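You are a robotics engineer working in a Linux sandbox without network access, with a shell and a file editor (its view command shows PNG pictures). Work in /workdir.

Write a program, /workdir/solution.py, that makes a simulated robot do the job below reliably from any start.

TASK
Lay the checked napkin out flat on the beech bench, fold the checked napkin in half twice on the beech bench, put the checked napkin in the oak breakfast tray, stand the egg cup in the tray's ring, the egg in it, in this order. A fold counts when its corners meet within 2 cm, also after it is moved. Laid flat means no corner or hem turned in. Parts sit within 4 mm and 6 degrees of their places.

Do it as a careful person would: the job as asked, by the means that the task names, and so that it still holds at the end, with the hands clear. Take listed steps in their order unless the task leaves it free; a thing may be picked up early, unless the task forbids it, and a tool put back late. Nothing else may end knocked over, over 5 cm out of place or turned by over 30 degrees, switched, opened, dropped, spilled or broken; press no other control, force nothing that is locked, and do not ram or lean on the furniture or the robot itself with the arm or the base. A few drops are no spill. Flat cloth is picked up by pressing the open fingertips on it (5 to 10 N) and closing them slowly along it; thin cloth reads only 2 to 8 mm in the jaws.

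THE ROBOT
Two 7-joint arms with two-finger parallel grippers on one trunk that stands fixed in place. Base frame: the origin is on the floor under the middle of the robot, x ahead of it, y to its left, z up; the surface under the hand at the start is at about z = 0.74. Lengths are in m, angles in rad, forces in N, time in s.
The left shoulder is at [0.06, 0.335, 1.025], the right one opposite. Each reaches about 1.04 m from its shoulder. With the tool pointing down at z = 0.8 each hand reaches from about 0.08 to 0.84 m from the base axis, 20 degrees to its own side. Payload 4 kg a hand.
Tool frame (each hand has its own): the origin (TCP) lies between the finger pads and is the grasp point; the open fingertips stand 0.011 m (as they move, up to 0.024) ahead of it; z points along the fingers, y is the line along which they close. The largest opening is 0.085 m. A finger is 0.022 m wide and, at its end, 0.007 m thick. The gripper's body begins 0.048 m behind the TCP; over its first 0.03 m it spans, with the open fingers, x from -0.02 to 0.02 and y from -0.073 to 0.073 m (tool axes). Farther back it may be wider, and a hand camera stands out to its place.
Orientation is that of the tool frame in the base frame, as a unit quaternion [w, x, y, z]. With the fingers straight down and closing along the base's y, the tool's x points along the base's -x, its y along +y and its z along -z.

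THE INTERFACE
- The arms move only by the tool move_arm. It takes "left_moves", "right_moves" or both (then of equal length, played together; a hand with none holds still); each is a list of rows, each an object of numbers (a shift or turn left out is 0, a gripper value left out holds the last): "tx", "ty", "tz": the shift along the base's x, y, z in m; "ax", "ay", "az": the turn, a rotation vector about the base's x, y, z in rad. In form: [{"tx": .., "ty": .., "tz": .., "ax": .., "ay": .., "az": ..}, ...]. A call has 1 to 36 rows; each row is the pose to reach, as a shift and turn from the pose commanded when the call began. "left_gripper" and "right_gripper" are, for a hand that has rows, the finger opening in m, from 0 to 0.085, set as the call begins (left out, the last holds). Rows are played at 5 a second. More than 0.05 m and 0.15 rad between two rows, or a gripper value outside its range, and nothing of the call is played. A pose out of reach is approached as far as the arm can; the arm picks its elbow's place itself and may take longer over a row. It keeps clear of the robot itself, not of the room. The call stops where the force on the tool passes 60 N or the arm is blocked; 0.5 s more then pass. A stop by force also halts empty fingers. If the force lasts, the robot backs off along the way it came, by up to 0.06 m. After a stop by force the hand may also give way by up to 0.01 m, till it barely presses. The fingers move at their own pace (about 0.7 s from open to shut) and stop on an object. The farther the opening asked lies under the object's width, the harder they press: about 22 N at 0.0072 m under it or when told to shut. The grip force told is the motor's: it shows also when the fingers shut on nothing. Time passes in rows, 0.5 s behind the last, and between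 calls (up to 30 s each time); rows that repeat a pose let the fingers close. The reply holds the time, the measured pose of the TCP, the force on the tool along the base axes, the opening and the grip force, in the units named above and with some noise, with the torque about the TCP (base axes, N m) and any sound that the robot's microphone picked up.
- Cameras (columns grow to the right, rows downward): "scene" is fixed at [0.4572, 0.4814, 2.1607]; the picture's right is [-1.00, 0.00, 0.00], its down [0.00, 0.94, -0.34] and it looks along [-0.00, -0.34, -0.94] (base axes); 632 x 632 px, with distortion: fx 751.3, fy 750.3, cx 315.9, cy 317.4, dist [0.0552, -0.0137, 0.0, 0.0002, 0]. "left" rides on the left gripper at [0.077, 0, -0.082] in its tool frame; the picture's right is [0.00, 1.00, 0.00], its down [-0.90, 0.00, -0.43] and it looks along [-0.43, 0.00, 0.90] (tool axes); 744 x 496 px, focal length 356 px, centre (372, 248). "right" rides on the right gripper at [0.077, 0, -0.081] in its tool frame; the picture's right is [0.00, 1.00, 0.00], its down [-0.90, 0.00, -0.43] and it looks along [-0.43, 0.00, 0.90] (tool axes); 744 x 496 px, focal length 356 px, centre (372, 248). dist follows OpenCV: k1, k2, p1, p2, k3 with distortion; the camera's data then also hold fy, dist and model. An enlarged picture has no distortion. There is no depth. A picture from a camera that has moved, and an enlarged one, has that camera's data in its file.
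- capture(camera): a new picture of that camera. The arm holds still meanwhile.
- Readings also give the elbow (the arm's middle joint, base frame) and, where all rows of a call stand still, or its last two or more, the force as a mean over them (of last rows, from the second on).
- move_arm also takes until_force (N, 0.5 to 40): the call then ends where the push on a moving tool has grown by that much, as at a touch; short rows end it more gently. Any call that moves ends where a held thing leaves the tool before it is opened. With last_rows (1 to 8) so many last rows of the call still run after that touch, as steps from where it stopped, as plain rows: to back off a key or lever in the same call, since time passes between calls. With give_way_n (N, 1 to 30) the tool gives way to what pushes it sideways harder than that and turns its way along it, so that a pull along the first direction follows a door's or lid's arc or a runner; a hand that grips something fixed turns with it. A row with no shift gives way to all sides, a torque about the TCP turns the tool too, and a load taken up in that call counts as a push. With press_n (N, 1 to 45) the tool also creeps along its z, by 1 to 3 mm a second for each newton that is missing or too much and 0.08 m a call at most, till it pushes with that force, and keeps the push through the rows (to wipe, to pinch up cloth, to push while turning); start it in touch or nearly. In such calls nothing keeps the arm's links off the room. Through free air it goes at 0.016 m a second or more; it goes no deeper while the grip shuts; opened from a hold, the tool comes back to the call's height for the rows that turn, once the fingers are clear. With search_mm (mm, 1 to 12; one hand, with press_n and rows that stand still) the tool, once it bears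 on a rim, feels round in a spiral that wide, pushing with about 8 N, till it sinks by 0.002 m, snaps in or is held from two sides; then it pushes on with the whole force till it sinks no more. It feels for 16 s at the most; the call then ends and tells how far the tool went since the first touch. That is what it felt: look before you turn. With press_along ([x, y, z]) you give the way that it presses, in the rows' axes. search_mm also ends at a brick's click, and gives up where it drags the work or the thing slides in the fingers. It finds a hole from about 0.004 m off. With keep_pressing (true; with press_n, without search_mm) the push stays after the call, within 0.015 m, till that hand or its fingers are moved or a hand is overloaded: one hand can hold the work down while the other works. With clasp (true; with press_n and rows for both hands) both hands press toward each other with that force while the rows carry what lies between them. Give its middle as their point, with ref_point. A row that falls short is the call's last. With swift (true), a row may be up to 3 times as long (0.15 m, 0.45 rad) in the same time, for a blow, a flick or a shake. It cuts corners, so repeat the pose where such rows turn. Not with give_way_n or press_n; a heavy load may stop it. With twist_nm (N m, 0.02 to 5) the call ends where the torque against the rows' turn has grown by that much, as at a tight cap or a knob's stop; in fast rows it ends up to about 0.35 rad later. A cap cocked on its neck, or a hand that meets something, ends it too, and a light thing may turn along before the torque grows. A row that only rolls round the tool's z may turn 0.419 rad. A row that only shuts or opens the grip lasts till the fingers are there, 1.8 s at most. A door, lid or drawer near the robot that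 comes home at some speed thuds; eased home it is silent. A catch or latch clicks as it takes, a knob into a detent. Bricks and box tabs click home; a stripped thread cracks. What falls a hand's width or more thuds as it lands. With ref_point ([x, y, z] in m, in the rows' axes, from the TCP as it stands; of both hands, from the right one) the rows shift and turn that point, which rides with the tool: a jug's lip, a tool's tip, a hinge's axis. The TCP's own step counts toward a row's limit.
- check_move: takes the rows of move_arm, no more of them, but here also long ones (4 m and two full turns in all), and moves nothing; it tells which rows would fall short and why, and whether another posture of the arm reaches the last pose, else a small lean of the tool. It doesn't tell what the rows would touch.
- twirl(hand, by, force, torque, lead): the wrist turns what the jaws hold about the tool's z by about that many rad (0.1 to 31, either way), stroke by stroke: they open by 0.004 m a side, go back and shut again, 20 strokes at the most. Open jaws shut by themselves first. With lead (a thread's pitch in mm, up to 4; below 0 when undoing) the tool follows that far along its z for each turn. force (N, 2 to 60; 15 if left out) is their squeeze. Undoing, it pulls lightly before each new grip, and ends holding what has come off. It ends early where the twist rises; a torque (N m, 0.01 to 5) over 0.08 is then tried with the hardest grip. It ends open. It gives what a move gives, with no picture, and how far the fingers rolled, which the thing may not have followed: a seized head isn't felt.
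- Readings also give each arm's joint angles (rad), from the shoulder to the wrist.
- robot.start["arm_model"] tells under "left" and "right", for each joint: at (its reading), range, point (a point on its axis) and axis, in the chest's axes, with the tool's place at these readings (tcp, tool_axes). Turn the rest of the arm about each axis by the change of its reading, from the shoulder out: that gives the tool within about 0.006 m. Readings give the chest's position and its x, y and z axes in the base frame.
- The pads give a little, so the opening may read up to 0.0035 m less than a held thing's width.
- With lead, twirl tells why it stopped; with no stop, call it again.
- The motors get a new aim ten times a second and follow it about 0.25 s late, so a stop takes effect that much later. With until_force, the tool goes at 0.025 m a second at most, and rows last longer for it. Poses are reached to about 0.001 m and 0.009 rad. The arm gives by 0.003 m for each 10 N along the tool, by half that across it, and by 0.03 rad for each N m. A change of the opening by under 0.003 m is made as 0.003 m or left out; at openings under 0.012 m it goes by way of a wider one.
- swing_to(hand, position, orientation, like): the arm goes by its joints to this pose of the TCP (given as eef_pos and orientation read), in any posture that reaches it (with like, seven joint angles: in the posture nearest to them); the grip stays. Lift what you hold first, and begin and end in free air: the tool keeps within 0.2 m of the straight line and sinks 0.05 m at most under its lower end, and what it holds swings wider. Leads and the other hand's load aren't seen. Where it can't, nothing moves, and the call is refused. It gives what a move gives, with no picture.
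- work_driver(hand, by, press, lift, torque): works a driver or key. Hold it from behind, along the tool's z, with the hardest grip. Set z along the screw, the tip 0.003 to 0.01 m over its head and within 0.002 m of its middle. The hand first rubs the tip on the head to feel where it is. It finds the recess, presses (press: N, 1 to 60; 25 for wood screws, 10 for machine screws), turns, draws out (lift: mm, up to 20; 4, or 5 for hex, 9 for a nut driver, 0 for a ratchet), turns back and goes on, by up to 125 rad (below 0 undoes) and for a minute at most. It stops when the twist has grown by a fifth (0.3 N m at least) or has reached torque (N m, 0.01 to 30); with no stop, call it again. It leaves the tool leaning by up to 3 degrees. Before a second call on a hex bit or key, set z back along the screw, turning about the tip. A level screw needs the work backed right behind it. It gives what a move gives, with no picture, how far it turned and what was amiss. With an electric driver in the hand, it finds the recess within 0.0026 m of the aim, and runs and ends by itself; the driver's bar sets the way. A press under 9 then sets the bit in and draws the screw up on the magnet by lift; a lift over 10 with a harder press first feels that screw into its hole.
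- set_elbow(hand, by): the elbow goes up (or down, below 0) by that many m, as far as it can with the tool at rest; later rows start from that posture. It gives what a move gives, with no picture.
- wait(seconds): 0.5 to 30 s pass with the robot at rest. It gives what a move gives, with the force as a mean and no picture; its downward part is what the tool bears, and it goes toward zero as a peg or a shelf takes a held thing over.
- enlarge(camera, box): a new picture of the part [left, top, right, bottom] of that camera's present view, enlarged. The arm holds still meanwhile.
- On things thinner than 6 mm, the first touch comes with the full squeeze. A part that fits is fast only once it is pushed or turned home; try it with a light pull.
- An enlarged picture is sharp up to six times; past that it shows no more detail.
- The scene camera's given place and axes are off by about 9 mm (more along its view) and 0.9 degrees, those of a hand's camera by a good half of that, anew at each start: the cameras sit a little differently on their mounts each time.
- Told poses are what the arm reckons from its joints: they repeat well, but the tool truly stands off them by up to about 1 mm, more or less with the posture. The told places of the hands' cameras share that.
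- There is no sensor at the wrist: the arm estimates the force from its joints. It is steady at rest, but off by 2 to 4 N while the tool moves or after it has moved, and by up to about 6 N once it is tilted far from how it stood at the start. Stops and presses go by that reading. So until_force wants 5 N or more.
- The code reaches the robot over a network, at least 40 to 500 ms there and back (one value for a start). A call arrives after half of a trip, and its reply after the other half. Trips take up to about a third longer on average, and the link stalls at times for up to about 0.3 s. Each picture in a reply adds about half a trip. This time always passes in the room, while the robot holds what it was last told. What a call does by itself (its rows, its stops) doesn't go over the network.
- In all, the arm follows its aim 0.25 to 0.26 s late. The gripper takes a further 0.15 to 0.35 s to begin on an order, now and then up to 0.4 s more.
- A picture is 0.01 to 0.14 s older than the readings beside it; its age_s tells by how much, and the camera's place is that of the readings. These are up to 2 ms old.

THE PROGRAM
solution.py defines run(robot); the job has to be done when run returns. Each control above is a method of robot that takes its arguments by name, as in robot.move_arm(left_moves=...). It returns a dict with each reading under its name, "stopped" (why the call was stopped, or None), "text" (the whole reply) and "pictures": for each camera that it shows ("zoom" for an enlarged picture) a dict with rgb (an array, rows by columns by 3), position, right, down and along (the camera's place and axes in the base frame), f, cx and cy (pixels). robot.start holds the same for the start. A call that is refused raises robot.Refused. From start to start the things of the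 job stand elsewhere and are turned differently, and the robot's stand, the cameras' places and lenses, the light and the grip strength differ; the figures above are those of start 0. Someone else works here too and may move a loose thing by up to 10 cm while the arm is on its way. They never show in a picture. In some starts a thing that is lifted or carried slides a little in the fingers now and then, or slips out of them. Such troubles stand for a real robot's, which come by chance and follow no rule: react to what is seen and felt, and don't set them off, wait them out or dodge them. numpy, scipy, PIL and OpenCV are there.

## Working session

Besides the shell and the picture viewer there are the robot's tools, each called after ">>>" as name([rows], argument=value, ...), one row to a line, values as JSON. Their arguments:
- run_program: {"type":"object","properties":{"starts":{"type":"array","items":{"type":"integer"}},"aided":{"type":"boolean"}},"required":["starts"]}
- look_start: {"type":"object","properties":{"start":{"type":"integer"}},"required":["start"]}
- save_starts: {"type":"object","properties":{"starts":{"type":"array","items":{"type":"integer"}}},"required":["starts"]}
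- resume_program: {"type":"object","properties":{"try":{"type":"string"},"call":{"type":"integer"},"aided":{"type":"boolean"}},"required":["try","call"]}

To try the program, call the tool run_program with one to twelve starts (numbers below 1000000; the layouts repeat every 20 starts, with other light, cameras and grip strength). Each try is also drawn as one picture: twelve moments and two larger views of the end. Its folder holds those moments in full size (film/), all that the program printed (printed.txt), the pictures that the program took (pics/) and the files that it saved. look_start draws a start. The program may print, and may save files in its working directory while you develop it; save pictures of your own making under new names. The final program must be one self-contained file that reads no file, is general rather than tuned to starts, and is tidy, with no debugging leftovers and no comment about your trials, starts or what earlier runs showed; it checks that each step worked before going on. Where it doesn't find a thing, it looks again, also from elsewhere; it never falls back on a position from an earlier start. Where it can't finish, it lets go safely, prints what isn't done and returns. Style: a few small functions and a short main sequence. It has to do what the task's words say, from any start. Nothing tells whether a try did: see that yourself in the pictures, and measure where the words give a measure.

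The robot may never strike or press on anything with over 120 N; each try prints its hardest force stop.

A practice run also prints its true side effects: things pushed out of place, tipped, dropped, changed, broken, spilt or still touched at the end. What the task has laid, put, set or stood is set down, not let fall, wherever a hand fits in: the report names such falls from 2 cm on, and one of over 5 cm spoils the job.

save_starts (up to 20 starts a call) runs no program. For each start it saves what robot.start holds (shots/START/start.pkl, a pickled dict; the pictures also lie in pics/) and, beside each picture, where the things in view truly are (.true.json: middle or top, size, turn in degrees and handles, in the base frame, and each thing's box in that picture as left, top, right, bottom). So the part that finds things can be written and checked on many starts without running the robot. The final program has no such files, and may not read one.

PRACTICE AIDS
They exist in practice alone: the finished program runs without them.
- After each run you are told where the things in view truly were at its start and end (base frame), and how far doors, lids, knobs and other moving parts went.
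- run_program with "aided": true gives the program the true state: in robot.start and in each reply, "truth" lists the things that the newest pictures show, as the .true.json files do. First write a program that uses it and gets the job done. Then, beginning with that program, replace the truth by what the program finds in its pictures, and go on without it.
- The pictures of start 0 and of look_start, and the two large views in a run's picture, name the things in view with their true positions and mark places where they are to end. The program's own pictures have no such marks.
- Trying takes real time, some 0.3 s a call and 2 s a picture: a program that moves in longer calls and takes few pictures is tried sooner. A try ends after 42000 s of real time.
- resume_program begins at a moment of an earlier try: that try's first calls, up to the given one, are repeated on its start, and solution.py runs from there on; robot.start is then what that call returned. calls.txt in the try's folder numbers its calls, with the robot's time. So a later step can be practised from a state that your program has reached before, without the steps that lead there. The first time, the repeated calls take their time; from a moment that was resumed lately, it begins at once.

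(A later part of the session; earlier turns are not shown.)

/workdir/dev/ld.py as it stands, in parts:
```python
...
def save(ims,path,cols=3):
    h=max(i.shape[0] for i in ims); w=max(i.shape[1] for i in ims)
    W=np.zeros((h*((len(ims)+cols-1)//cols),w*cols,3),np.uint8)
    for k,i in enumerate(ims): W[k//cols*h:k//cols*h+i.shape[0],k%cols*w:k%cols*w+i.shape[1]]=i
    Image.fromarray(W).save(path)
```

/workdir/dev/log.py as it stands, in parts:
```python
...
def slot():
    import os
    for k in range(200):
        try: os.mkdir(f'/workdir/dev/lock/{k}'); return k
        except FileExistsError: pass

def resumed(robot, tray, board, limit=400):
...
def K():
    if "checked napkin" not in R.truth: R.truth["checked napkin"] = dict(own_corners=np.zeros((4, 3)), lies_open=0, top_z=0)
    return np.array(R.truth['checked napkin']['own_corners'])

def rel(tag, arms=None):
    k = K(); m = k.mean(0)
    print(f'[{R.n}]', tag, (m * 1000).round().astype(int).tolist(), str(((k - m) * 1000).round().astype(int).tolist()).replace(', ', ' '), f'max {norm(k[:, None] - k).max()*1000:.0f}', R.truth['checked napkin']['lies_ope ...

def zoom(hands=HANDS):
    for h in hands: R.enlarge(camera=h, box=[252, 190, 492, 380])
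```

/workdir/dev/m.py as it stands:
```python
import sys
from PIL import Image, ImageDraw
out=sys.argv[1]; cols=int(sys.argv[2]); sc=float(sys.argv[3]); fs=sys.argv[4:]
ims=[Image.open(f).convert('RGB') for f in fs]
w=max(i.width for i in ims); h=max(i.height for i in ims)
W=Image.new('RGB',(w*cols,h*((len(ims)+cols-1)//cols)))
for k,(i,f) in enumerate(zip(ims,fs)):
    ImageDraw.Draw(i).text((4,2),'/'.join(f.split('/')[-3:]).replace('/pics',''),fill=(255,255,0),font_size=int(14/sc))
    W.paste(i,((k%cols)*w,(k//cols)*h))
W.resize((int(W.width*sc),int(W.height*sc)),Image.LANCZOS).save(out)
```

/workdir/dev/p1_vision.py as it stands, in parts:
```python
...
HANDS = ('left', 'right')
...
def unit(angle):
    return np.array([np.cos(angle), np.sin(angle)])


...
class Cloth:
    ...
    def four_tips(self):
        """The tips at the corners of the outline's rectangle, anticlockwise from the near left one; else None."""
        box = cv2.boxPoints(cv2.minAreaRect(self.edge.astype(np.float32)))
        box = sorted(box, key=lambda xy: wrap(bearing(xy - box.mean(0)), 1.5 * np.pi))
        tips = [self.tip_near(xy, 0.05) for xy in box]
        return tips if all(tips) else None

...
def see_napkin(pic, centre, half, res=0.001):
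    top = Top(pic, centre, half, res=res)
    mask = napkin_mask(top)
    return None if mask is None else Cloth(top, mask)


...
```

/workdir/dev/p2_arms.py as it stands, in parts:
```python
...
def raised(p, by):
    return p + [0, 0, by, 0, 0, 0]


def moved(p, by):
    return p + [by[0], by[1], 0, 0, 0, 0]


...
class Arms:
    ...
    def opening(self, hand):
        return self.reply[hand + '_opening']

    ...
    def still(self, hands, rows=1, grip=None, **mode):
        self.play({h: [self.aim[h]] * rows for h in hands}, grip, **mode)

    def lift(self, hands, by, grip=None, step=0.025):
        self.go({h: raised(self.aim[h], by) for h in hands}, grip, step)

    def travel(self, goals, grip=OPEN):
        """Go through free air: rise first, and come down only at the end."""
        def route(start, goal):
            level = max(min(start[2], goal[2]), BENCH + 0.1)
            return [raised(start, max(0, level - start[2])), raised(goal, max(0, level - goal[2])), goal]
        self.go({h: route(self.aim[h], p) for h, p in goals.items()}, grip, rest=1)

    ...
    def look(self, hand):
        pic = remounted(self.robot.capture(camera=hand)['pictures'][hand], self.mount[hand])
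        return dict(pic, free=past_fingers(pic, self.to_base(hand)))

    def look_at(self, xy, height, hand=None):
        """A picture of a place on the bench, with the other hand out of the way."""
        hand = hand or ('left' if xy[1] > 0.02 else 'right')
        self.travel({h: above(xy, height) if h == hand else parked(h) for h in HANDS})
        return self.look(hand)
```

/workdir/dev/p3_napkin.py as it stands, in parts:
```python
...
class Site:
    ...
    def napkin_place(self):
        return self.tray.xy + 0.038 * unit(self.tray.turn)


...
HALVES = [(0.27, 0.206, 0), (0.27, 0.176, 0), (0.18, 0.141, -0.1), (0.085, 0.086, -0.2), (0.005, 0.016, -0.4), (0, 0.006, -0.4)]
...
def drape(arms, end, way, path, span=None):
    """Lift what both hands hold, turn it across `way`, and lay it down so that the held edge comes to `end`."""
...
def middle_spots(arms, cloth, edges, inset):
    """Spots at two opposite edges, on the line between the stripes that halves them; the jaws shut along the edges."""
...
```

View /tmp/a.png

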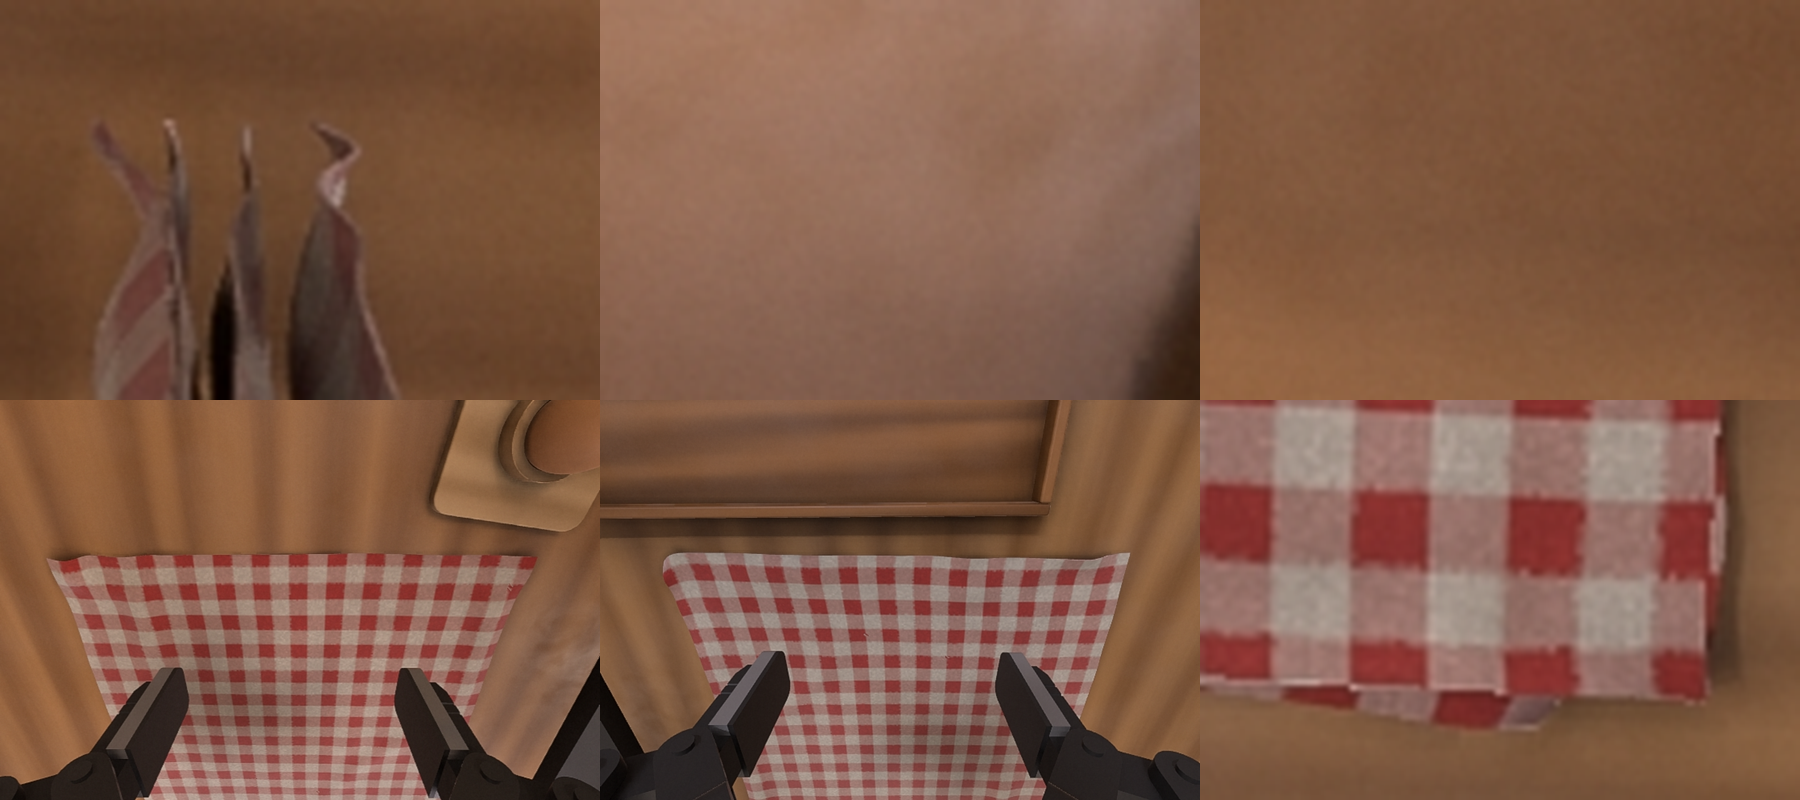

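```bash
cd /workdir; cat runs/045*/printed.txt runs/046*/printed.txt | cut -c1-160; cat > dev/x5.py <<'EOF'

def tell(tag, arms, K0, hands=('right',)):
    zoom(hands); print(tag, str(((K() - K0)[:, :2] * 1000).round().astype(int).tolist()).replace(', ', ' '), [arms.opening(h) for h in HANDS])

def rolled(p, roll, inset):
    inward = -unit(p[3])
    return np.r_[p[:2] + (inset - 0.016) * inward, p[2] + 0.011 * abs(roll), p[3], roll * inward]

def grab(arms, spots, drag, back, roll, inset, o=0.039):
    K0 = K(); P = rolled(spots['right'], roll, inset); O = spots['left']; out = unit(O[3])
    D = rolled(O, 0.3, back)
    arms.travel({'left': raised(D, 0.03), 'right': raised(P, 0.02)}, o); arms.go({'left': D}); arms.still(['left'], 3, press_n=4); tell('before', arms, K0)
    arms.go({'left': moved(arms.aim['left'], drag * out)}, step=0.005, press_n=4, keep_pressing=True); tell('dragged', arms, K0, HANDS)
    arms.go({'right': P}); arms.still(['right'], 4, press_n=9, keep_pressing=True); tell('pinned', arms, K0)
    arms.go({'left': [raised(arms.aim['left'], 0.025), raised(O, 0.025), O]}); tell('left at O', arms, K0)
    arms.still(spots, 4, press_n=9)
    for i in (2, 1, 0):
        arms.still(spots, 1, i / 3 * o, press_n=9)
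        if i < 2: tell(round(i / 3 * o, 3), arms, K0)
    arms.lift(spots, 0.03, 0.0, 0.015); tell('up', arms, K0)

def run(robot):
    arms, site = resumed(robot, (0.403, 0.373, -0.007), (0.309, -0.287, -0.147)); k = slot()
    v = {0: (0.011, 0.075, 0.2, 0.013), 1: (0.015, 0.095, 0.15, 0.014)}[k]; print('variant', k, v)
    cloth = see_napkin(arms.look('left'), (0.46, 0.03), 0.3)
    nl, nr, fr, fl = cloth.four_tips()
    grab(arms, middle_spots(arms, cloth, {'left': (fr, fl), 'right': (nl, nr)}, 0.016), *v)
    go = arms.go
    def told(*a, **kw):
        go(*a, **kw); arms.look('right'); rel('drape', arms); arms.go = go
    arms.go = told
    drape(arms, np.array([site.napkin_place()[0], site.y + 0.15]), unit(np.pi / 2), HALVES)
    arms.look_at(np.array([0.44, 0.1]), 0.22); rel('fold 2')
EOF
cat dev/p1_vision.py dev/p2_arms.py dev/p3_napkin.py dev/log.py dev/x5.py > solution.py; rm -rf dev/lock/*; python3 -c "import solution"
```

```text
variant 9
0.015 0.2 0.0
rolled [[-1 3] [0 -2] [-1 -2] [0 3]] [(0.0395, 0.7642), (0.0399, 0.7643)]
0.026 [[1 7] [4 -5] [3 -4] [1 7]] [(0.0259, 0.7652), (0.0269, 0.7654)]
0.013 [[5 9] [8 -9] [8 -5] [5 9]] [(0.0133, 0.7657), (0.014, 0.7662)]
0.0 [[3 17] [10 -16] [12 -5] [4 17]] [(0.0038, 0.7656), (0.0021, 0.766)]
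up [[4 20] [10 -20] [13 -6] [6 17]] [(0.0038, 0.7911), (0.0024, 0.7916)]
variant 10
0.02 0.12 -0.003
rolled [[-1 4] [0 -3] [-1 -3] [0 4]] [(0.0395, 0.7642), (0.0399, 0.7637)]
0.026 [[0 8] [3 -8] [3 -7] [1 9]] [(0.0269, 0.7653), (0.0252, 0.7649)]
0.013 [[1 16] [4 -14] [4 -12] [1 16]] [(0.0133, 0.7661), (0.0133, 0.7654)]
0.0 [[3 21] [6 -19] [5 -14] [3 21]] [(0.0038, 0.7658), (0.0018, 0.7652)]
up [[4 20] [6 -21] [7 -13] [4 20]] [(0.0035, 0.7903), (0.0018, 0.791)]
[27] fold 2 [408, 24, 745] [[-40 -5 4] [-45 13 4] [70 26 -4] [16 -34 -4]] max 117 0.27 0.775 
```

>>> resume_program(try="027_start14", call=68, aided=true)

```text
start 14: the program ran to its end; ended at 197 s after 34 calls; force stops 0; side effects: none; picture: runs/054_start14/film.png
truly, at the start (base frame, m): checked napkin middle [0.579, -0.349, 0.758], its own corners [[0.608, -0.276, 0.745], [0.68, -0.346, 0.743], [0.608, -0.473, 0.741], [0.411, -0.302, 0.741]], 30% lying open; beech bench top [0.585, 0.19, 0.74], turned -90.0 degrees; oak breakfast tray top [0.443, 0.37, 0.746], turned -90.0 degrees; egg cup middle [0.299, -0.333, 0.771], turned -8.0 degrees; boiled egg middle [0.312, -0.244, 0.777], turned -8.0 degrees; oak breakfast tray middle [0.405, 0.37, 0.751], turned -90.0 degrees; egg board middle [0.305, -0.288, 0.752], turned -8.0 degrees
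truly, at the end (base frame, m): checked napkin middle [0.445, 0.1, 0.745], its own corners [[0.358, 0.011, 0.753], [0.365, 0.021, 0.741], [0.353, 0.009, 0.741], [0.353, 0.008, 0.747]], 26% lying open; beech bench top [0.585, 0.19, 0.74], turned -90.0 degrees; oak breakfast tray top [0.443, 0.37, 0.746], turned -90.0 degrees; egg cup middle [0.299, -0.333, 0.771], turned -8.0 degrees; boiled egg middle [0.312, -0.244, 0.777], turned -8.0 degrees; oak breakfast tray middle [0.405, 0.37, 0.751], turned -90.0 degrees; egg board middle [0.305, -0.288, 0.752], turned -8.0 degrees
variant 0 (0.011, 0.075, 0.2, 0.013)
before [[0 0] [0 0] [0 0] [0 0]] [0.0395, 0.0392]
dragged [[2 4] [2 -3] [2 -3] [2 4]] [0.0395, 0.0392]
pinned [[2 5] [4 -4] [3 -3] [2 5]] [0.0395, 0.0395]
left at O [[2 5] [4 -4] [3 -3] [2 5]] [0.0395, 0.0399]
0.013 [[5 16] [6 -15] [5 -14] [5 16]] [0.0129, 0.0129]
0.0 [[6 21] [8 -17] [7 -16] [7 20]] [0.0032, 0.0049]
up [[7 23] [3 -21] [2 -20] [6 22]] [0.0021, 0.0032]
[29] drape [357, -96, 774] [[4 -11 0] [8 6 7] [-7 6 -3] [-5 1 -3]] max 20 0.08 0.964 [0.0021, 0.0032]
[34] fold 2 [357, 12, 745] [[1 -1 8] [8 9 -4] [-4 -3 -4] [-4 -4 2]] max 19 0.26 0.762
```

```bash
cd /workdir; python3 dev/m.py /tmp/a.png 4 0.6 $(ls runs/054_start14/pics/*.png | tail -11)
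```

```text
(no output)
```

View /tmp/a.png

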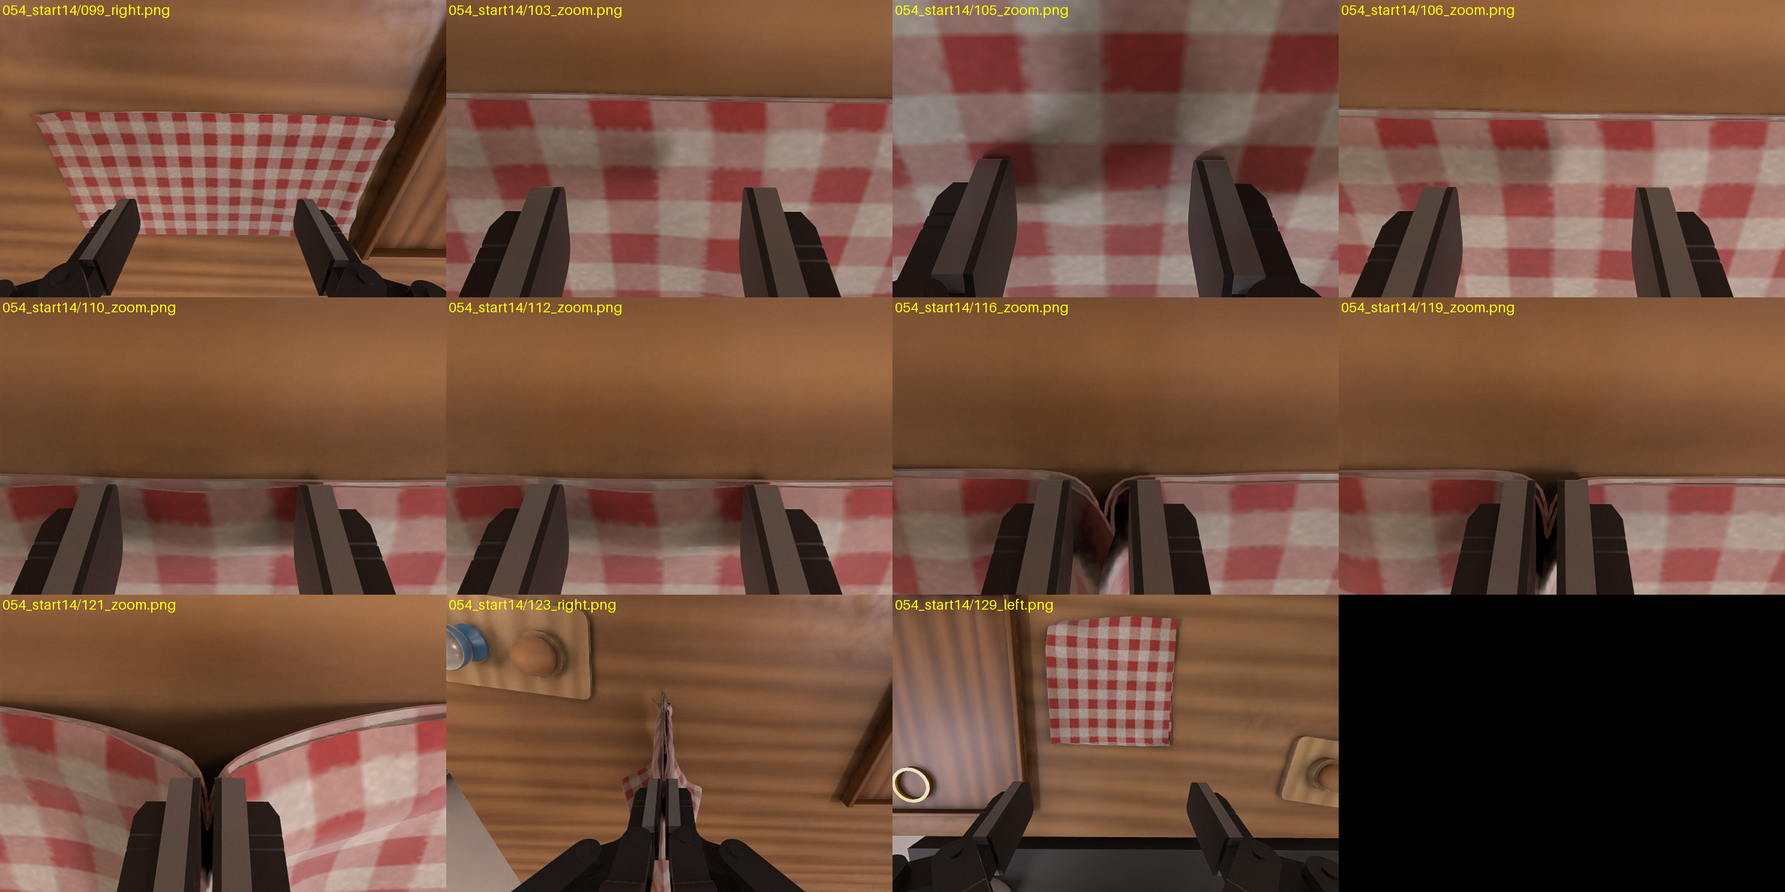

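```bash
cd /workdir; for r in 039 040 041 042 043 044; do echo $r; cat runs/${r}_start14/printed.txt | cut -c1-130; done; python3 dev/m.py /tmp/a.png 5 0.5 $(for r in 041 042 043 044; do ls runs/${r}_start14/pics/*zoom.png; done)
```

```text
039
variant 3
0.032 [[-2 10] [2 -7] [3 -5] [-2 10]] [(0.0311, 0.765), (0.0308, 0.7668)]
0.016 [[-2 20] [5 -14] [9 -7] [4 11]] [(0.0147, 0.7657), (0.015, 0.7675)]
0.0 [[5 19] [10 -17] [14 -9] [12 11]] [(0.0066, 0.7657), (0.0063, 0.7676)]
up [[4 21] [7 -19] [13 -6] [13 10]] [(0.0024, 0.7894), (0.0021, 0.7924)]
040
variant 4
0.029 [[-2 8] [5 -5] [5 -5] [-1 8]] [(0.0301, 0.765), (0.0308, 0.7656)]
0.015 [[-4 21] [5 -12] [8 -6] [3 11]] [(0.015, 0.7656), (0.0164, 0.7663)]
0.0 [[-3 29] [7 -17] [13 -7] [9 11]] [(0.0063, 0.7654), (0.0028, 0.7662)]
up [[-1 24] [4 -18] [12 -5] [13 6]] [(0.0024, 0.7793), (0.0024, 0.783)]
041
variant 5
0.25 0.013
0.026 [[-1 7] [0 -7] [0 -6] [-1 7]] [(0.0259, 0.7654), (0.0262, 0.7669)]
0.013 [[-2 14] [0 -14] [2 -9] [-2 14]] [(0.0133, 0.7659), (0.0129, 0.7674)]
0.0 [[-1 19] [-1 -20] [3 -13] [-1 18]] [(0.0038, 0.7657), (0.0028, 0.7673)]
up [[0 21] [-3 -22] [1 -14] [0 21]] [(0.0038, 0.7899), (0.0024, 0.7916)]
042
variant 6
0.25 0.018
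0.026 [[-2 8] [2 -5] [2 -5] [-1 7]] [(0.0259, 0.7654), (0.0248, 0.7675)]
0.013 [[-2 17] [3 -12] [4 -7] [2 10]] [(0.0123, 0.7659), (0.0119, 0.7679)]
0.0 [[-1 21] [1 -18] [7 -8] [8 10]] [(0.0028, 0.7655), (0.0021, 0.7677)]
up [[0 24] [1 -20] [8 -9] [9 12]] [(0.0028, 0.7908), (0.0021, 0.7935)]
043
variant 7
0.25 0.008
0.026 [[0 8] [-1 -8] [-2 -7] [0 8]] [(0.0259, 0.7656), (0.0255, 0.7676)]
0.013 [[0 14] [0 -13] [0 -11] [0 14]] [(0.0133, 0.766), (0.0133, 0.768)]
0.0 [[0 19] [0 -17] [1 -14] [0 19]] [(0.0046, 0.7659), (0.0032, 0.7678)]
up [[-1 22] [0 -20] [1 -15] [0 22]] [(0.0046, 0.7916), (0.0021, 0.7932)]
[25] fold 2 [416, 3, 744] [[-63 18 6] [-41 29 -2] [32 -15 -3] [72 -33 0]] max 144 0.3 0.774 
044
variant 8
0.03 0.008
0.026 [[-3 10] [0 -6] [0 -5] [-3 10]] [(0.0255, 0.7657), (0.0259, 0.7661)]
0.013 [[-3 17] [1 -12] [1 -10] [-3 17]] [(0.0129, 0.7661), (0.0129, 0.7665)]
0.0 [[-3 20] [1 -17] [4 -11] [-2 19]] [(0.0038, 0.7658), (0.0024, 0.7663)]
up [[-2 21] [1 -20] [4 -12] [-1 20]] [(0.0038, 0.7907), (0.0024, 0.7912)]
```

View /tmp/a.png

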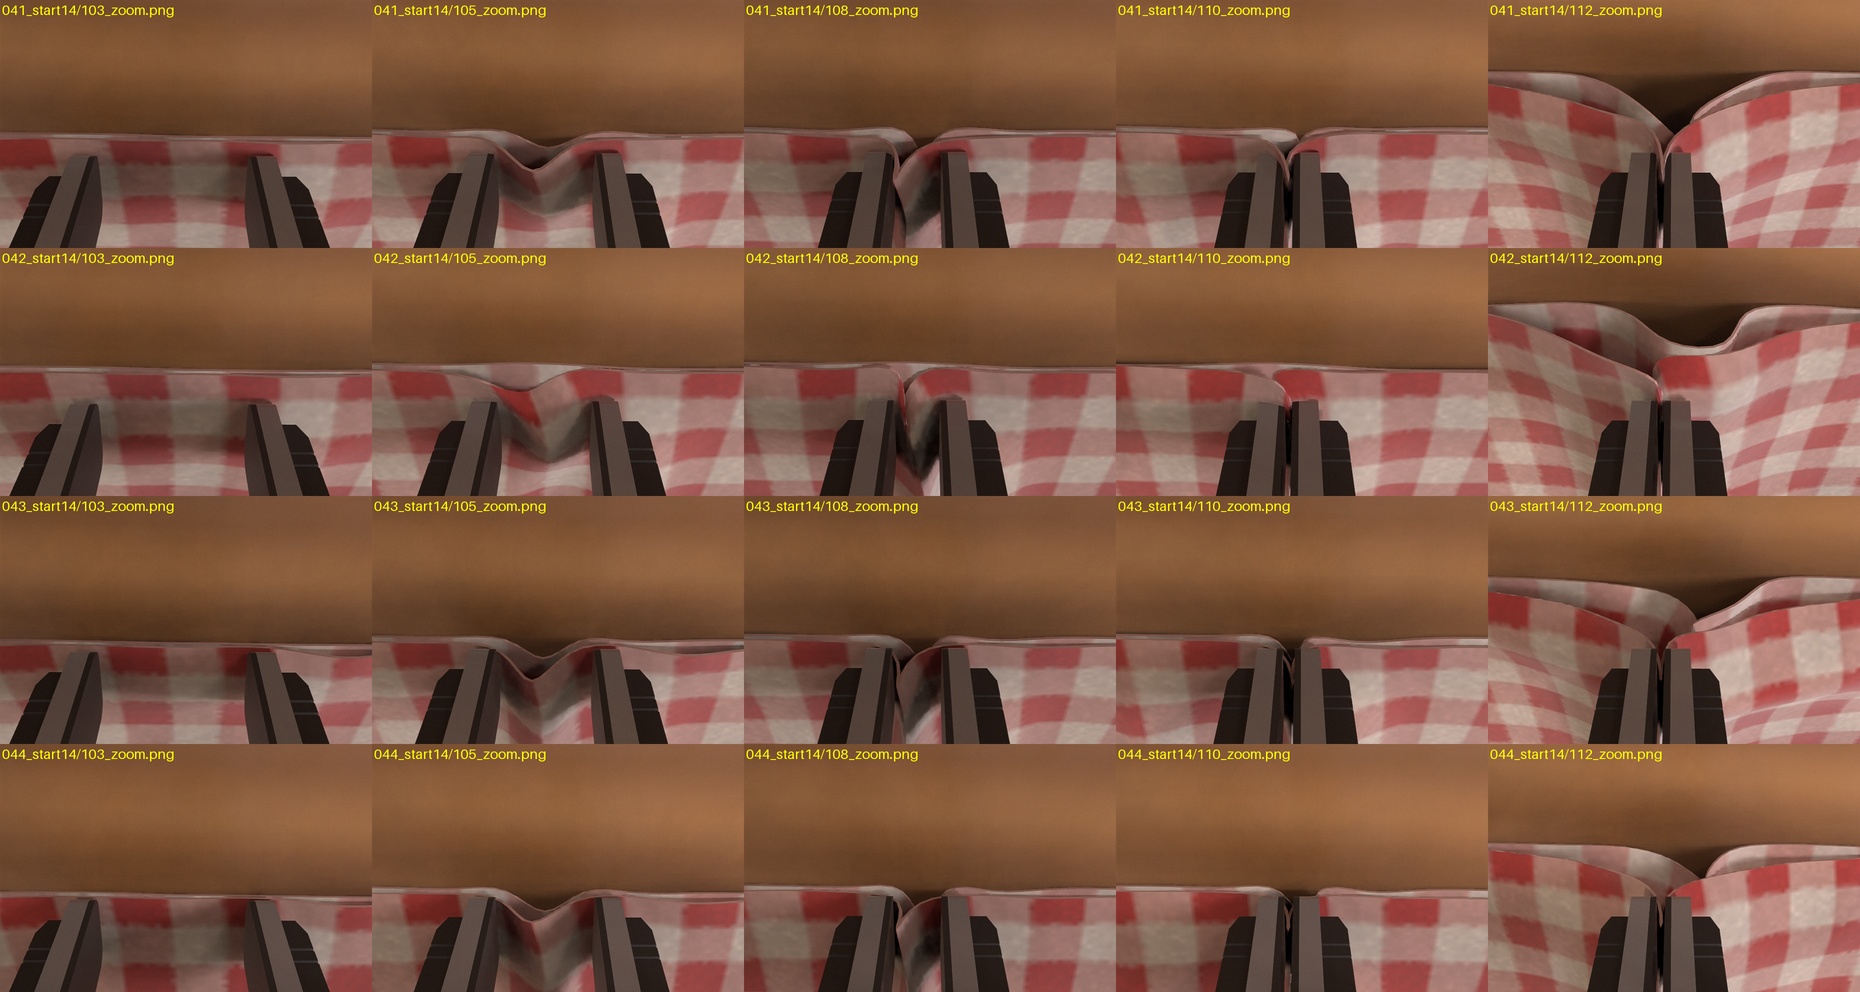

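```bash
cd /workdir; for r in 047 049 051 052 054 043; do echo $r; grep -v NAPKIN runs/${r}_start14/log.txt | grep "left_gripper': 0.0[,}]\|drape" | grep " l \[" | sed -E "s/\{[^}]*\}//; s/q7 [-0-9.]+//g; s/real=[0-9]+//" | cut -c1-200 | tail -6; done
```

```text
047
[17] grab t=169.2    l [0.5358, 0.0333, 0.7656] F[1.1, -1.1, 9.6] o0.0046 g5.7  | r [0.3928, 0.0343, 0.7653] F[-1.4, -1.8, 6.5] o0.0053 g3.0 
[19] grab>lift>go t=171.1    l [0.5347, 0.0347, 0.7901] F[1.1, -1.5, 0.3] o0.0046 g4.8  | r [0.3932, 0.0323, 0.7911] F[1.5, -2.2, 0.2] o0.0021 g27.5 
[21] drape>go t=174.2    l [0.5121, -0.0793, 0.9701] F[0.7, -0.4, -0.4] o0.0046 g5.6  | r [0.3693, -0.0785, 0.9698] F[1.8, -1.2, 0.6] o0.0021 g27.6 
[22] drape>go t=178.2    l [0.5117, 0.2002, 0.7687] F[0.2, -1.0, -1.2] o0.0046 g5.6  | r [0.3706, 0.2, 0.7707] F[3.9, -3.1, 4.3] o0.0021 g28.0 
[23] drape>release>still t=180.1    l [0.5122, 0.2001, 0.7692] F[-0.1, -2.4, 1.0] o0.0409 g0.0  | r [0.3704, 0.2001, 0.7709] F[3.6, -2.4, 0.0] o0.0399 g0.1 
049
[16] grab>still t=172.0    l [0.5369, 0.032, 0.7656] F[0.5, -1.6, 9.3] o0.0028 g22.0  | r [0.3808, 0.0341, 0.7662] F[3.0, -0.9, 8.6] o0.0032 g11.3 
[18] grab>lift>go t=174.2    l [0.5352, 0.0339, 0.7896] F[0.4, -0.6, -0.1] o0.0028 g21.9  | r [0.3801, 0.0327, 0.791] F[1.3, -1.9, -0.7] o0.0032 g11.6 
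[20] drape>told>go t=177.5    l [0.5188, -0.0892, 0.9695] F[0.2, -1.6, 0.9] o0.0028 g21.7  | r [0.3629, -0.0894, 0.9697] F[1.3, -0.4, -0.8] o0.0032 g10.8 
[22] drape>told>go t=181.3    l [0.5191, 0.1904, 0.7685] F[0.8, 0.0, -0.1] o0.0028 g21.9  | r [0.3628, 0.1908, 0.768] F[3.0, -1.5, 0.2] o0.0032 g11.4 
[24] drape>release>still t=182.7    l [0.5195, 0.1903, 0.7691] F[-0.9, -1.8, 0.9] o0.0403 g0.0  | r [0.3634, 0.1909, 0.7695] F[3.6, -1.8, 2.4] o0.0403 g0.1 
051
[16] grab>still t=170.5    l [0.5358, 0.0322, 0.7659] F[-1.5, -0.6, 8.7] o0.0063 g3.9  | r [0.3748, 0.0344, 0.767] F[2.2, -0.8, 9.3] o0.0066 g4.6 
[18] grab>lift>go t=172.4    l [0.5353, 0.0341, 0.7904] F[0.3, -0.8, -0.4] o0.0028 g27.9  | r [0.374, 0.0324, 0.7924] F[2.6, -2.7, -1.5] o0.0024 g28.2 
[20] drape>told>go t=175.4    l [0.5203, -0.0888, 0.9696] F[0.7, -1.3, 0.7] o0.0028 g27.9  | r [0.3607, -0.0892, 0.9693] F[2.0, -0.7, -0.2] o0.0024 g27.8 
[22] drape>told>go t=179.1    l [0.5205, 0.1893, 0.7689] F[-0.2, -1.7, 1.9] o0.0032 g28.1  | r [0.3621, 0.1905, 0.7705] F[2.6, -3.7, 4.9] o0.0024 g28.0 
[24] drape>release>still t=181.1    l [0.5209, 0.1894, 0.7686] F[1.9, -2.4, 1.6] o0.0403 g0.0  | r [0.3621, 0.19, 0.7714] F[3.0, -2.9, 0.4] o0.0399 g0.0 
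052
[19] drape>release>still t=146.3    l [0.5445, 0.2013, 0.7691] F[-0.7, -1.7, 2.2] o0.0403 g0.0  | r [0.5435, -0.1396, 0.7692] F[0.6, -2.3, 1.7] o0.0403 g0.1 
[33] grab>still t=173.5    l [0.5336, 0.0297, 0.7657] F[1.1, -1.1, 9.4] o0.0046 g2.9  | r [0.3684, 0.0317, 0.7673] F[2.6, -1.5, 9.8] o0.0049 g3.4 
[35] grab>lift>go t=175.5    l [0.5324, 0.0316, 0.79] F[0.6, -1.4, -0.1] o0.0046 g2.9  | r [0.3669, 0.0306, 0.7923] F[2.3, -1.3, -0.2] o0.0028 g28.0 
[37] drape>told>go t=178.5    l [0.5215, -0.0886, 0.9697] F[0.1, 0.1, -0.1] o0.0046 g2.7  | r [0.3602, -0.0896, 0.9698] F[2.5, -1.0, -0.2] o0.0028 g28.1 
[39] drape>go t=182.3    l [0.5221, 0.1895, 0.768] F[-0.1, -1.2, -1.2] o0.0046 g3.0  | r [0.3598, 0.1915, 0.7703] F[2.3, -1.5, 5.0] o0.0028 g27.6 
[40] drape>release>still t=184.6    l [0.5227, 0.1899, 0.7687] F[1.5, -1.0, 1.4] o0.0409 g0.0  | r [0.3599, 0.1919, 0.7711] F[2.7, -1.1, 0.0] o0.0395 g0.0 
054
[24] grab>still t=177.7    l [0.5365, 0.0335, 0.7655] F[0.4, -1.5, 7.6] o0.0032 g3.1  | r [0.3748, 0.0326, 0.7668] F[1.8, -3.2, 10.2] o0.0049 g3.5 
[26] grab>lift>go t=179.7    l [0.5352, 0.0343, 0.79] F[-0.8, -0.6, 0.7] o0.0021 g27.7  | r [0.374, 0.0321, 0.7927] F[2.0, -0.8, -0.9] o0.0032 g28.0 
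[28] drape>told>go t=182.7    l [0.5198, -0.0889, 0.9701] F[0.3, -0.5, -0.9] o0.0021 g28.1  | r [0.3618, -0.0891, 0.97] F[2.5, -0.5, -0.2] o0.0032 g27.7 
[30] drape>go t=186.7    l [0.5201, 0.1905, 0.7684] F[-0.2, -1.4, 0.3] o0.0021 g28.2  | r [0.3623, 0.1908, 0.7716] F[3.4, -4.0, 6.6] o0.0032 g27.6 
[31] drape>release>still t=189.4    l [0.5207, 0.1904, 0.7693] F[1.4, -1.9, 1.3] o0.0399 g0.2  | r [0.3625, 0.1908, 0.7732] F[3.5, -2.5, 0.0] o0.0399 g0.1 
043
[16] grab>still t=170.6    l [0.5354, 0.0329, 0.7659] F[1.1, 0.3, 9.1] o0.0046 g6.1  | r [0.3686, 0.034, 0.7678] F[1.9, -1.8, 10.1] o0.0032 g3.5 
[18] grab>lift>go t=172.0    l [0.5341, 0.0342, 0.7916] F[0.0, -0.5, 0.3] o0.0046 g5.6  | r [0.368, 0.0328, 0.7932] F[2.5, -2.5, -1.4] o0.0021 g27.8 
[20] drape>go t=175.0    l [0.5219, -0.0796, 0.9695] F[0.4, -0.1, 0.5] o0.0046 g6.5  | r [0.3605, -0.0793, 0.9697] F[2.0, 0.1, -0.5] o0.0021 g27.5 
[21] drape>go t=178.6    l [0.5213, 0.2007, 0.7677] F[1.1, -0.9, 0.9] o0.0046 g6.1  | r [0.3603, 0.1996, 0.7684] F[1.9, -1.9, -0.3] o0.0021 g27.8 
[22] drape>release>still t=180.1    l [0.5217, 0.2007, 0.7686] F[1.6, -2.8, 0.5] o0.0409 g0.0  | r [0.3607, 0.2003, 0.7701] F[2.8, -1.9, 1.1] o0.0399 g0.0 
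```

```bash
cd /workdir; python3 - <<'EOF'
import glob,re,collections
rows=[]
for f in sorted(glob.glob('runs/0[2345]*/log.txt')):
    L=[l for l in open(f) if ' l [' in l]
    P=[]
    for l in L:
        m=re.findall(r'o([0-9.]+) g([-0-9.]+)',l); t=float(re.search(r't=([0-9.]+)',l)[1]); a=re.search(r'\{.*?\}',l); a=eval(a[0]) if a else {}
        P.append((t,a,[(float(o),float(g)) for o,g in m]))
    for i in range(1,len(P)-2):
        for j,h in enumerate(('left','right')):
            if P[i][1].get(h+'_gripper')==0.0 and P[i-1][2][j][0]>0.008 and P[i][2][j][0]>0.0007:
                rows.append(('press' if 'press_n' in P[i][1] else 'plain',round(P[i][0]-P[i-1][0],1),P[i][2][j],P[i+1][1].get(h+'_gripper'),P[i+1][2][j],P[i+2][2][j],f.split('/')[1]))
rows.sort(key=lambda r:(r[0],r[2]))
print(len(rows))
for r in rows:
    if r[0]=='plain' or r[2][0]>0.0026 and r[-1]>'034': print(*r)
thin=[r for r in rows if r[2][0]<=0.0026]; print(len(thin),collections.Counter(int(r[2][1]//5*5) for r in thin), collections.Counter(int(r[4][1]//5*5) for r in thin))
EOF
```

```text
308
plain 1.6 (0.0016, 22.9) None (0.0016, 22.9) (0.0023, 22.6) 035_start32
plain 1.8 (0.0019, 6.2) None (0.0019, 6.5) (0.0019, 6.1) 035_start24
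plain 1.8 (0.0019, 21.6) None (0.0019, 22.0) (0.0019, 21.8) 035_start24
plain 1.2 (0.002, 8.5) None (0.002, 8.5) (0.002, 8.6) 035_start32
plain 1.6 (0.002, 20.9) None (0.002, 20.8) (0.002, 20.5) 035_start32
plain 5.6 (0.0021, 27.3) 0.0 (0.0021, 27.4) (0.0021, 27.6) 028_start14
plain 5.8 (0.0028, 27.5) 0.0 (0.0028, 27.4) (0.0028, 27.7) 036_start14
plain 5.6 (0.0029, 21.8) 0.0 (0.0029, 22.1) (0.0029, 21.6) 027_start7
plain 5.6 (0.0032, 4.6) 0.0 (0.0021, 27.7) (0.0021, 27.9) 028_start14
plain 5.8 (0.0032, 6.9) 0.0 (0.0032, 7.0) (0.0032, 6.8) 037_start14
plain 5.6 (0.0035, 5.9) 0.0 (0.0035, 4.9) (0.0035, 5.8) 027_start7
plain 5.8 (0.0059, 4.8) 0.0 (0.0059, 4.5) (0.0059, 4.8) 036_start14
plain 1.7 (0.0072, 18.0) None (0.0072, 16.7) (0.002, 38.7) 035_start23
plain 1.2 (0.0084, 25.0) None (0.0092, 26.6) (0.0088, 26.3) 027_start5
press 5.7 (0.0027, 3.1) 0.0 (0.002, 27.6) (0.002, 28.0) 035_start21
press 1.5 (0.0027, 5.6) 0.0 (0.0024, 4.5) (0.0024, 4.7) 035_start21
press 1.5 (0.0027, 21.9) 0.0 (0.0027, 21.8) (0.0027, 21.4) 035_start24
press 5.6 (0.0028, 3.4) 0.0 (0.0021, 2.6) (0.0021, 1.8) 035_start34
press 1.5 (0.0028, 6.2) 0.0 (0.0024, 5.3) (0.0024, 5.0) 035_start23
press 5.8 (0.0028, 22.0) 0.0 (0.0028, 21.9) (0.0028, 21.7) 049_start14
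press 1.6 (0.0028, 38.9) 0.0 (0.0028, 39.2) (0.0028, 38.5) 035_start23
press 5.7 (0.0029, 4.2) 0.0 (0.002, 38.9) (0.002, 38.5) 035_start27
press 5.6 (0.0029, 5.5) 0.0 (0.0023, 4.1) (0.0023, 4.5) 035_start32
press 5.6 (0.0029, 5.9) 0.0 (0.002, 38.4) (0.002, 38.3) 035_start27
press 5.7 (0.0029, 23.5) 0.0 (0.0029, 24.4) (0.0029, 24.1) 035_start20
press 5.8 (0.003, 3.9) 0.0 (0.0019, 24.4) (0.0019, 24.5) 035_start29
press 5.8 (0.0032, 3.1) 0.0 (0.0021, 27.7) (0.0021, 28.1) 054_start14
press 5.8 (0.0032, 3.5) 0.0 (0.0021, 27.8) (0.0021, 27.5) 043_start14
press 5.6 (0.0032, 4.3) 0.0 (0.0023, 3.2) (0.0023, 2.9) 035_start34
press 5.7 (0.0032, 5.3) 0.0 (0.0024, 3.1) (0.0024, 3.1) 035_start22
press 5.6 (0.0032, 5.9) 0.0 (0.0021, 42.9) (0.0021, 42.7) 035_start37
press 5.5 (0.0032, 6.8) 0.0 (0.0019, 41.1) (0.0019, 41.0) 035_start39
press 5.8 (0.0032, 8.6) 0.0 (0.0032, 8.9) (0.0032, 9.0) 050_start14
press 5.7 (0.0032, 10.0) 0.0 (0.0032, 10.1) (0.0032, 10.3) 035_start25
press 5.8 (0.0032, 11.3) 0.0 (0.0032, 11.6) (0.0032, 10.8) 049_start14
press 5.6 (0.0032, 13.6) 0.0 (0.0032, 13.1) (0.0032, 13.1) 035_start37
press 1.6 (0.0032, 18.0) 0.0 (0.0029, 15.7) (0.0029, 15.9) 035_start39
press 5.6 (0.0032, 20.7) 0.0 (0.0028, 20.8) (0.0028, 21.2) 035_start22
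press 5.7 (0.0032, 23.8) 0.0 (0.0032, 23.3) (0.0032, 23.8) 035_start20
press 1.7 (0.0033, 4.4) 0.0 (0.0022, 3.0) (0.0022, 2.4) 035_start29
press 5.8 (0.0035, 3.7) 0.0 (0.0019, 24.2) (0.0019, 23.7) 035_start20
press 5.7 (0.0035, 4.1) 0.0 (0.0021, 27.8) (0.0021, 27.5) 052_start14
press 5.7 (0.0035, 4.4) 0.0 (0.0021, 27.5) (0.0021, 27.6) 052_start14
press 5.7 (0.0035, 8.1) 0.0 (0.0026, 5.2) (0.0026, 5.0) 035_start20
press 5.8 (0.0035, 23.5) 0.0 (0.0019, 23.7) (0.0019, 23.5) 035_start20
press 5.6 (0.0036, 3.4) 0.0 (0.0016, 22.8) (0.0016, 23.4) 035_start32
press 5.6 (0.0036, 3.9) 0.0 (0.002, 22.7) (0.002, 22.8) 035_start32
press 5.6 (0.0036, 4.4) 0.0 (0.002, 38.8) (0.002, 38.8) 035_start27
press 1.6 (0.0036, 5.0) 0.0 (0.0017, 40.7) (0.0017, 40.7) 035_start25
press 1.5 (0.0036, 6.8) 0.0 (0.0016, 38.3) (0.0016, 38.7) 035_start23
press 1.5 (0.0036, 6.8) 0.0 (0.0032, 5.7) (0.0032, 5.1) 035_start23
press 5.5 (0.0036, 14.3) 0.0 (0.0032, 13.4) (0.0032, 14.1) 035_start39
press 1.7 (0.0037, 2.7) 0.0 (0.0019, 25.4) (0.0019, 24.6) 035_start29
press 1.7 (0.0037, 3.0) 0.0 (0.0019, 24.6) (0.0019, 25.1) 035_start29
press 1.7 (0.0037, 3.8) 0.0 (0.0019, 25.0) (0.0019, 24.5) 035_start29
press 5.9 (0.0038, 10.5) 0.0 (0.0035, 10.8) (0.0035, 10.2) 046_start14
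press 5.6 (0.0039, 3.9) 0.0 (0.0021, 21.1) (0.0021, 20.6) 035_start34
press 1.5 (0.004, 4.7) 0.0 (0.0024, 38.6) (0.0024, 38.4) 035_start23
press 1.6 (0.004, 5.8) 0.0 (0.002, 27.6) (0.002, 27.9) 035_start21
press 5.7 (0.004, 9.2) 0.0 (0.0036, 8.4) (0.0036, 8.4) 035_start21
press 1.5 (0.004, 9.7) 0.0 (0.0016, 38.3) (0.0016, 39.0) 035_start23
press 1.5 (0.004, 39.1) 0.0 (0.004, 38.8) (0.004, 39.1) 035_start23
press 5.7 (0.0041, 3.1) 0.0 (0.0024, 21.8) (0.0024, 21.8) 035_start24
press 1.7 (0.0041, 3.1) 0.0 (0.0019, 24.9) (0.0019, 24.2) 035_start29
press 1.7 (0.0041, 4.9) 0.0 (0.0019, 25.2) (0.0019, 24.9) 035_start29
press 1.7 (0.0041, 5.0) 0.0 (0.0019, 24.8) (0.0019, 25.2) 035_start29
press 5.6 (0.0044, 2.7) 0.0 (0.0021, 20.2) (0.0021, 20.9) 035_start34
press 5.5 (0.0044, 2.9) 0.0 (0.002, 22.8) (0.002, 22.6) 035_start32
press 1.7 (0.0044, 3.4) 0.0 (0.0019, 24.5) (0.0019, 24.8) 035_start29
press 1.5 (0.0044, 3.7) 0.0 (0.0021, 21.4) (0.0021, 20.7) 035_start34
press 1.4 (0.0044, 4.1) 0.0 (0.0024, 38.4) (0.0024, 38.3) 035_start23
press 5.7 (0.0044, 4.7) 0.0 (0.002, 38.3) (0.002, 38.7) 035_start27
press 1.6 (0.0044, 6.4) 0.0 (0.0021, 40.8) (0.0021, 40.9) 035_start25
press 5.7 (0.0044, 6.4) 0.0 (0.002, 38.9) (0.002, 38.8) 035_start27
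press 1.5 (0.0044, 6.6) 0.0 (0.0023, 2.5) (0.0023, 2.4) 035_start34
press 5.6 (0.0044, 6.7) 0.0 (0.0016, 22.6) (0.0016, 22.8) 035_start32
press 5.8 (0.0046, 2.9) 0.0 (0.0046, 2.9) (0.0046, 2.7) 052_start14
press 5.7 (0.0046, 4.9) 0.0 (0.0021, 27.6) (0.0021, 28.2) 053_start14
press 2.1 (0.0046, 5.1) 0.0 (0.0046, 4.8) (0.0046, 4.9) 048_start14
press 1.7 (0.0046, 5.3) None (0.0021, 27.8) (0.0021, 27.2) 034_start14
press 5.9 (0.0046, 5.4) 0.0 (0.0046, 5.0) (0.0046, 4.6) 053_start14
press 1.7 (0.0046, 5.7) 0.0 (0.0046, 4.8) (0.0046, 5.6) 047_start14
press 5.8 (0.0046, 6.1) 0.0 (0.0046, 5.6) (0.0046, 6.5) 043_start14
press 5.6 (0.0046, 6.5) 0.0 (0.0046, 6.1) (0.0046, 6.2) 037_start14
press 5.6 (0.0048, 2.6) 0.0 (0.002, 23.3) (0.002, 22.5) 035_start32
press 5.6 (0.0048, 2.7) 0.0 (0.002, 22.7) (0.002, 22.8) 035_start32
press 5.7 (0.0048, 3.1) 0.0 (0.002, 20.4) (0.002, 20.7) 035_start22
press 5.6 (0.0048, 4.0) 0.0 (0.002, 21.1) (0.002, 21.3) 035_start22
press 5.7 (0.0049, 2.3) 0.0 (0.0019, 21.5) (0.0019, 21.7) 035_start24
press 5.8 (0.0049, 3.4) 0.0 (0.0028, 28.0) (0.0028, 28.1) 052_start14
press 5.8 (0.0049, 3.5) 0.0 (0.0032, 28.0) (0.0032, 27.7) 054_start14
press 5.7 (0.0049, 6.6) 0.0 (0.0021, 27.8) (0.0021, 28.5) 053_start14
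press 5.7 (0.0051, 4.0) 0.0 (0.0019, 23.7) (0.0019, 23.4) 035_start20
press 5.8 (0.0051, 5.3) 0.0 (0.0019, 23.8) (0.0019, 23.9) 035_start20
press 1.5 (0.0052, 4.8) 0.0 (0.0016, 28.0) (0.0016, 28.2) 035_start21
press 1.8 (0.0052, 5.8) 0.0 (0.002, 38.6) (0.002, 39.0) 035_start23
press 5.7 (0.0052, 5.9) 0.0 (0.002, 38.8) (0.002, 38.9) 035_start27
press 1.7 (0.0053, 3.0) 0.0 (0.0021, 27.5) (0.0021, 27.6) 047_start14
press 5.7 (0.0053, 5.8) 0.0 (0.0021, 42.6) (0.0021, 42.4) 035_start37
press 5.7 (0.0053, 8.2) 0.0 (0.0021, 41.3) (0.0021, 40.7) 035_start25
press 5.6 (0.0055, 3.4) 0.0 (0.0021, 20.8) (0.0021, 21.1) 035_start34
press 1.7 (0.0056, 3.8) 0.0 (0.0019, 25.0) (0.0019, 24.6) 035_start29
press 1.6 (0.0057, 15.2) 0.0 (0.0021, 13.8) (0.0021, 13.3) 035_start25
press 5.8 (0.0061, 6.1) 0.0 (0.0023, 40.7) (0.0021, 41.4) 035_start25
press 5.9 (0.0063, 3.9) 0.0 (0.0028, 27.9) (0.0028, 27.9) 051_start14
press 5.7 (0.0065, 7.2) 0.0 (0.0016, 21.7) (0.0016, 21.7) 035_start24
press 5.9 (0.0066, 4.6) 0.0 (0.0024, 28.2) (0.0024, 27.8) 051_start14
press 5.6 (0.0066, 23.6) 0.0 (0.0018, 43.0) (0.0018, 42.7) 035_start37
press 1.5 (0.0067, 14.2) 0.0 (0.0027, 5.7) (0.0027, 5.9) 035_start24
press 5.6 (0.0072, 9.5) 0.0 (0.002, 23.2) (0.002, 23.0) 035_start32
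press 2.0 (0.008, 14.8) 0.0 (0.0016, 24.3) (0.0016, 23.6) 035_start20
press 5.6 (0.0081, 5.2) 0.0 (0.002, 20.9) (0.002, 20.8) 035_start32
press 5.7 (0.0084, 7.7) 0.0 (0.0019, 21.6) (0.0019, 22.0) 035_start24
press 1.4 (0.0084, 21.4) 0.0 (0.0072, 18.0) (0.0072, 16.7) 035_start23
press 5.6 (0.0085, 12.2) 0.0 (0.0016, 22.9) (0.0016, 22.9) 035_start32
press 1.4 (0.0092, 22.4) 0.0 (0.002, 8.5) (0.002, 8.5) 035_start32
press 1.4 (0.0159, 15.8) 0.0 (0.0019, 6.2) (0.0019, 6.5) 035_start24
155 Counter({5: 30, 20: 21, 25: 21, 40: 21, 0: 18, 35: 15, 10: 13, 30: 12, 15: 4}) Counter({5: 29, 25: 22, 20: 20, 40: 20, 0: 18, 35: 17, 10: 13, 30: 11, 15: 5})
```

```bash
cd /workdir; python3 - <<'EOF'
from PIL import Image, ImageEnhance
c=[('049_start14/pics/106',(130,190,530,456)),('041_start14/pics/105',(160,220,560,486)),('052_start14/pics/110',(160,230,560,496)),('042_start14/pics/112',(250,20,700,320))]
W=Image.new('RGB',(1800,1200))
for i,(n,b) in enumerate(c): W.paste(ImageEnhance.Brightness(Image.open('runs/'+n+'_zoom.png').convert('RGB').crop(b).resize((900,600),Image.LANCZOS)).enhance(1.5),(i%2*900,i//2*600))
W.save('/tmp/a.png')
EOF
grep -A1 "pinch>play\|pinch>lift" runs/052_start14/log.txt | cut -c1-140
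```

```text
[14] pinch>lift>go t=138.0 real=124 {'left_moves': 3, 'right_moves': 3, 'left_gripper': 0.0, 'right_gripper': 0.0}  l [0.466, 0.1932, 0.7916
      NAPKIN [[303, -166, 748], [302, 200, 741], [630, 210, 741], [634, -165, 742]] 0.89 0.782
```

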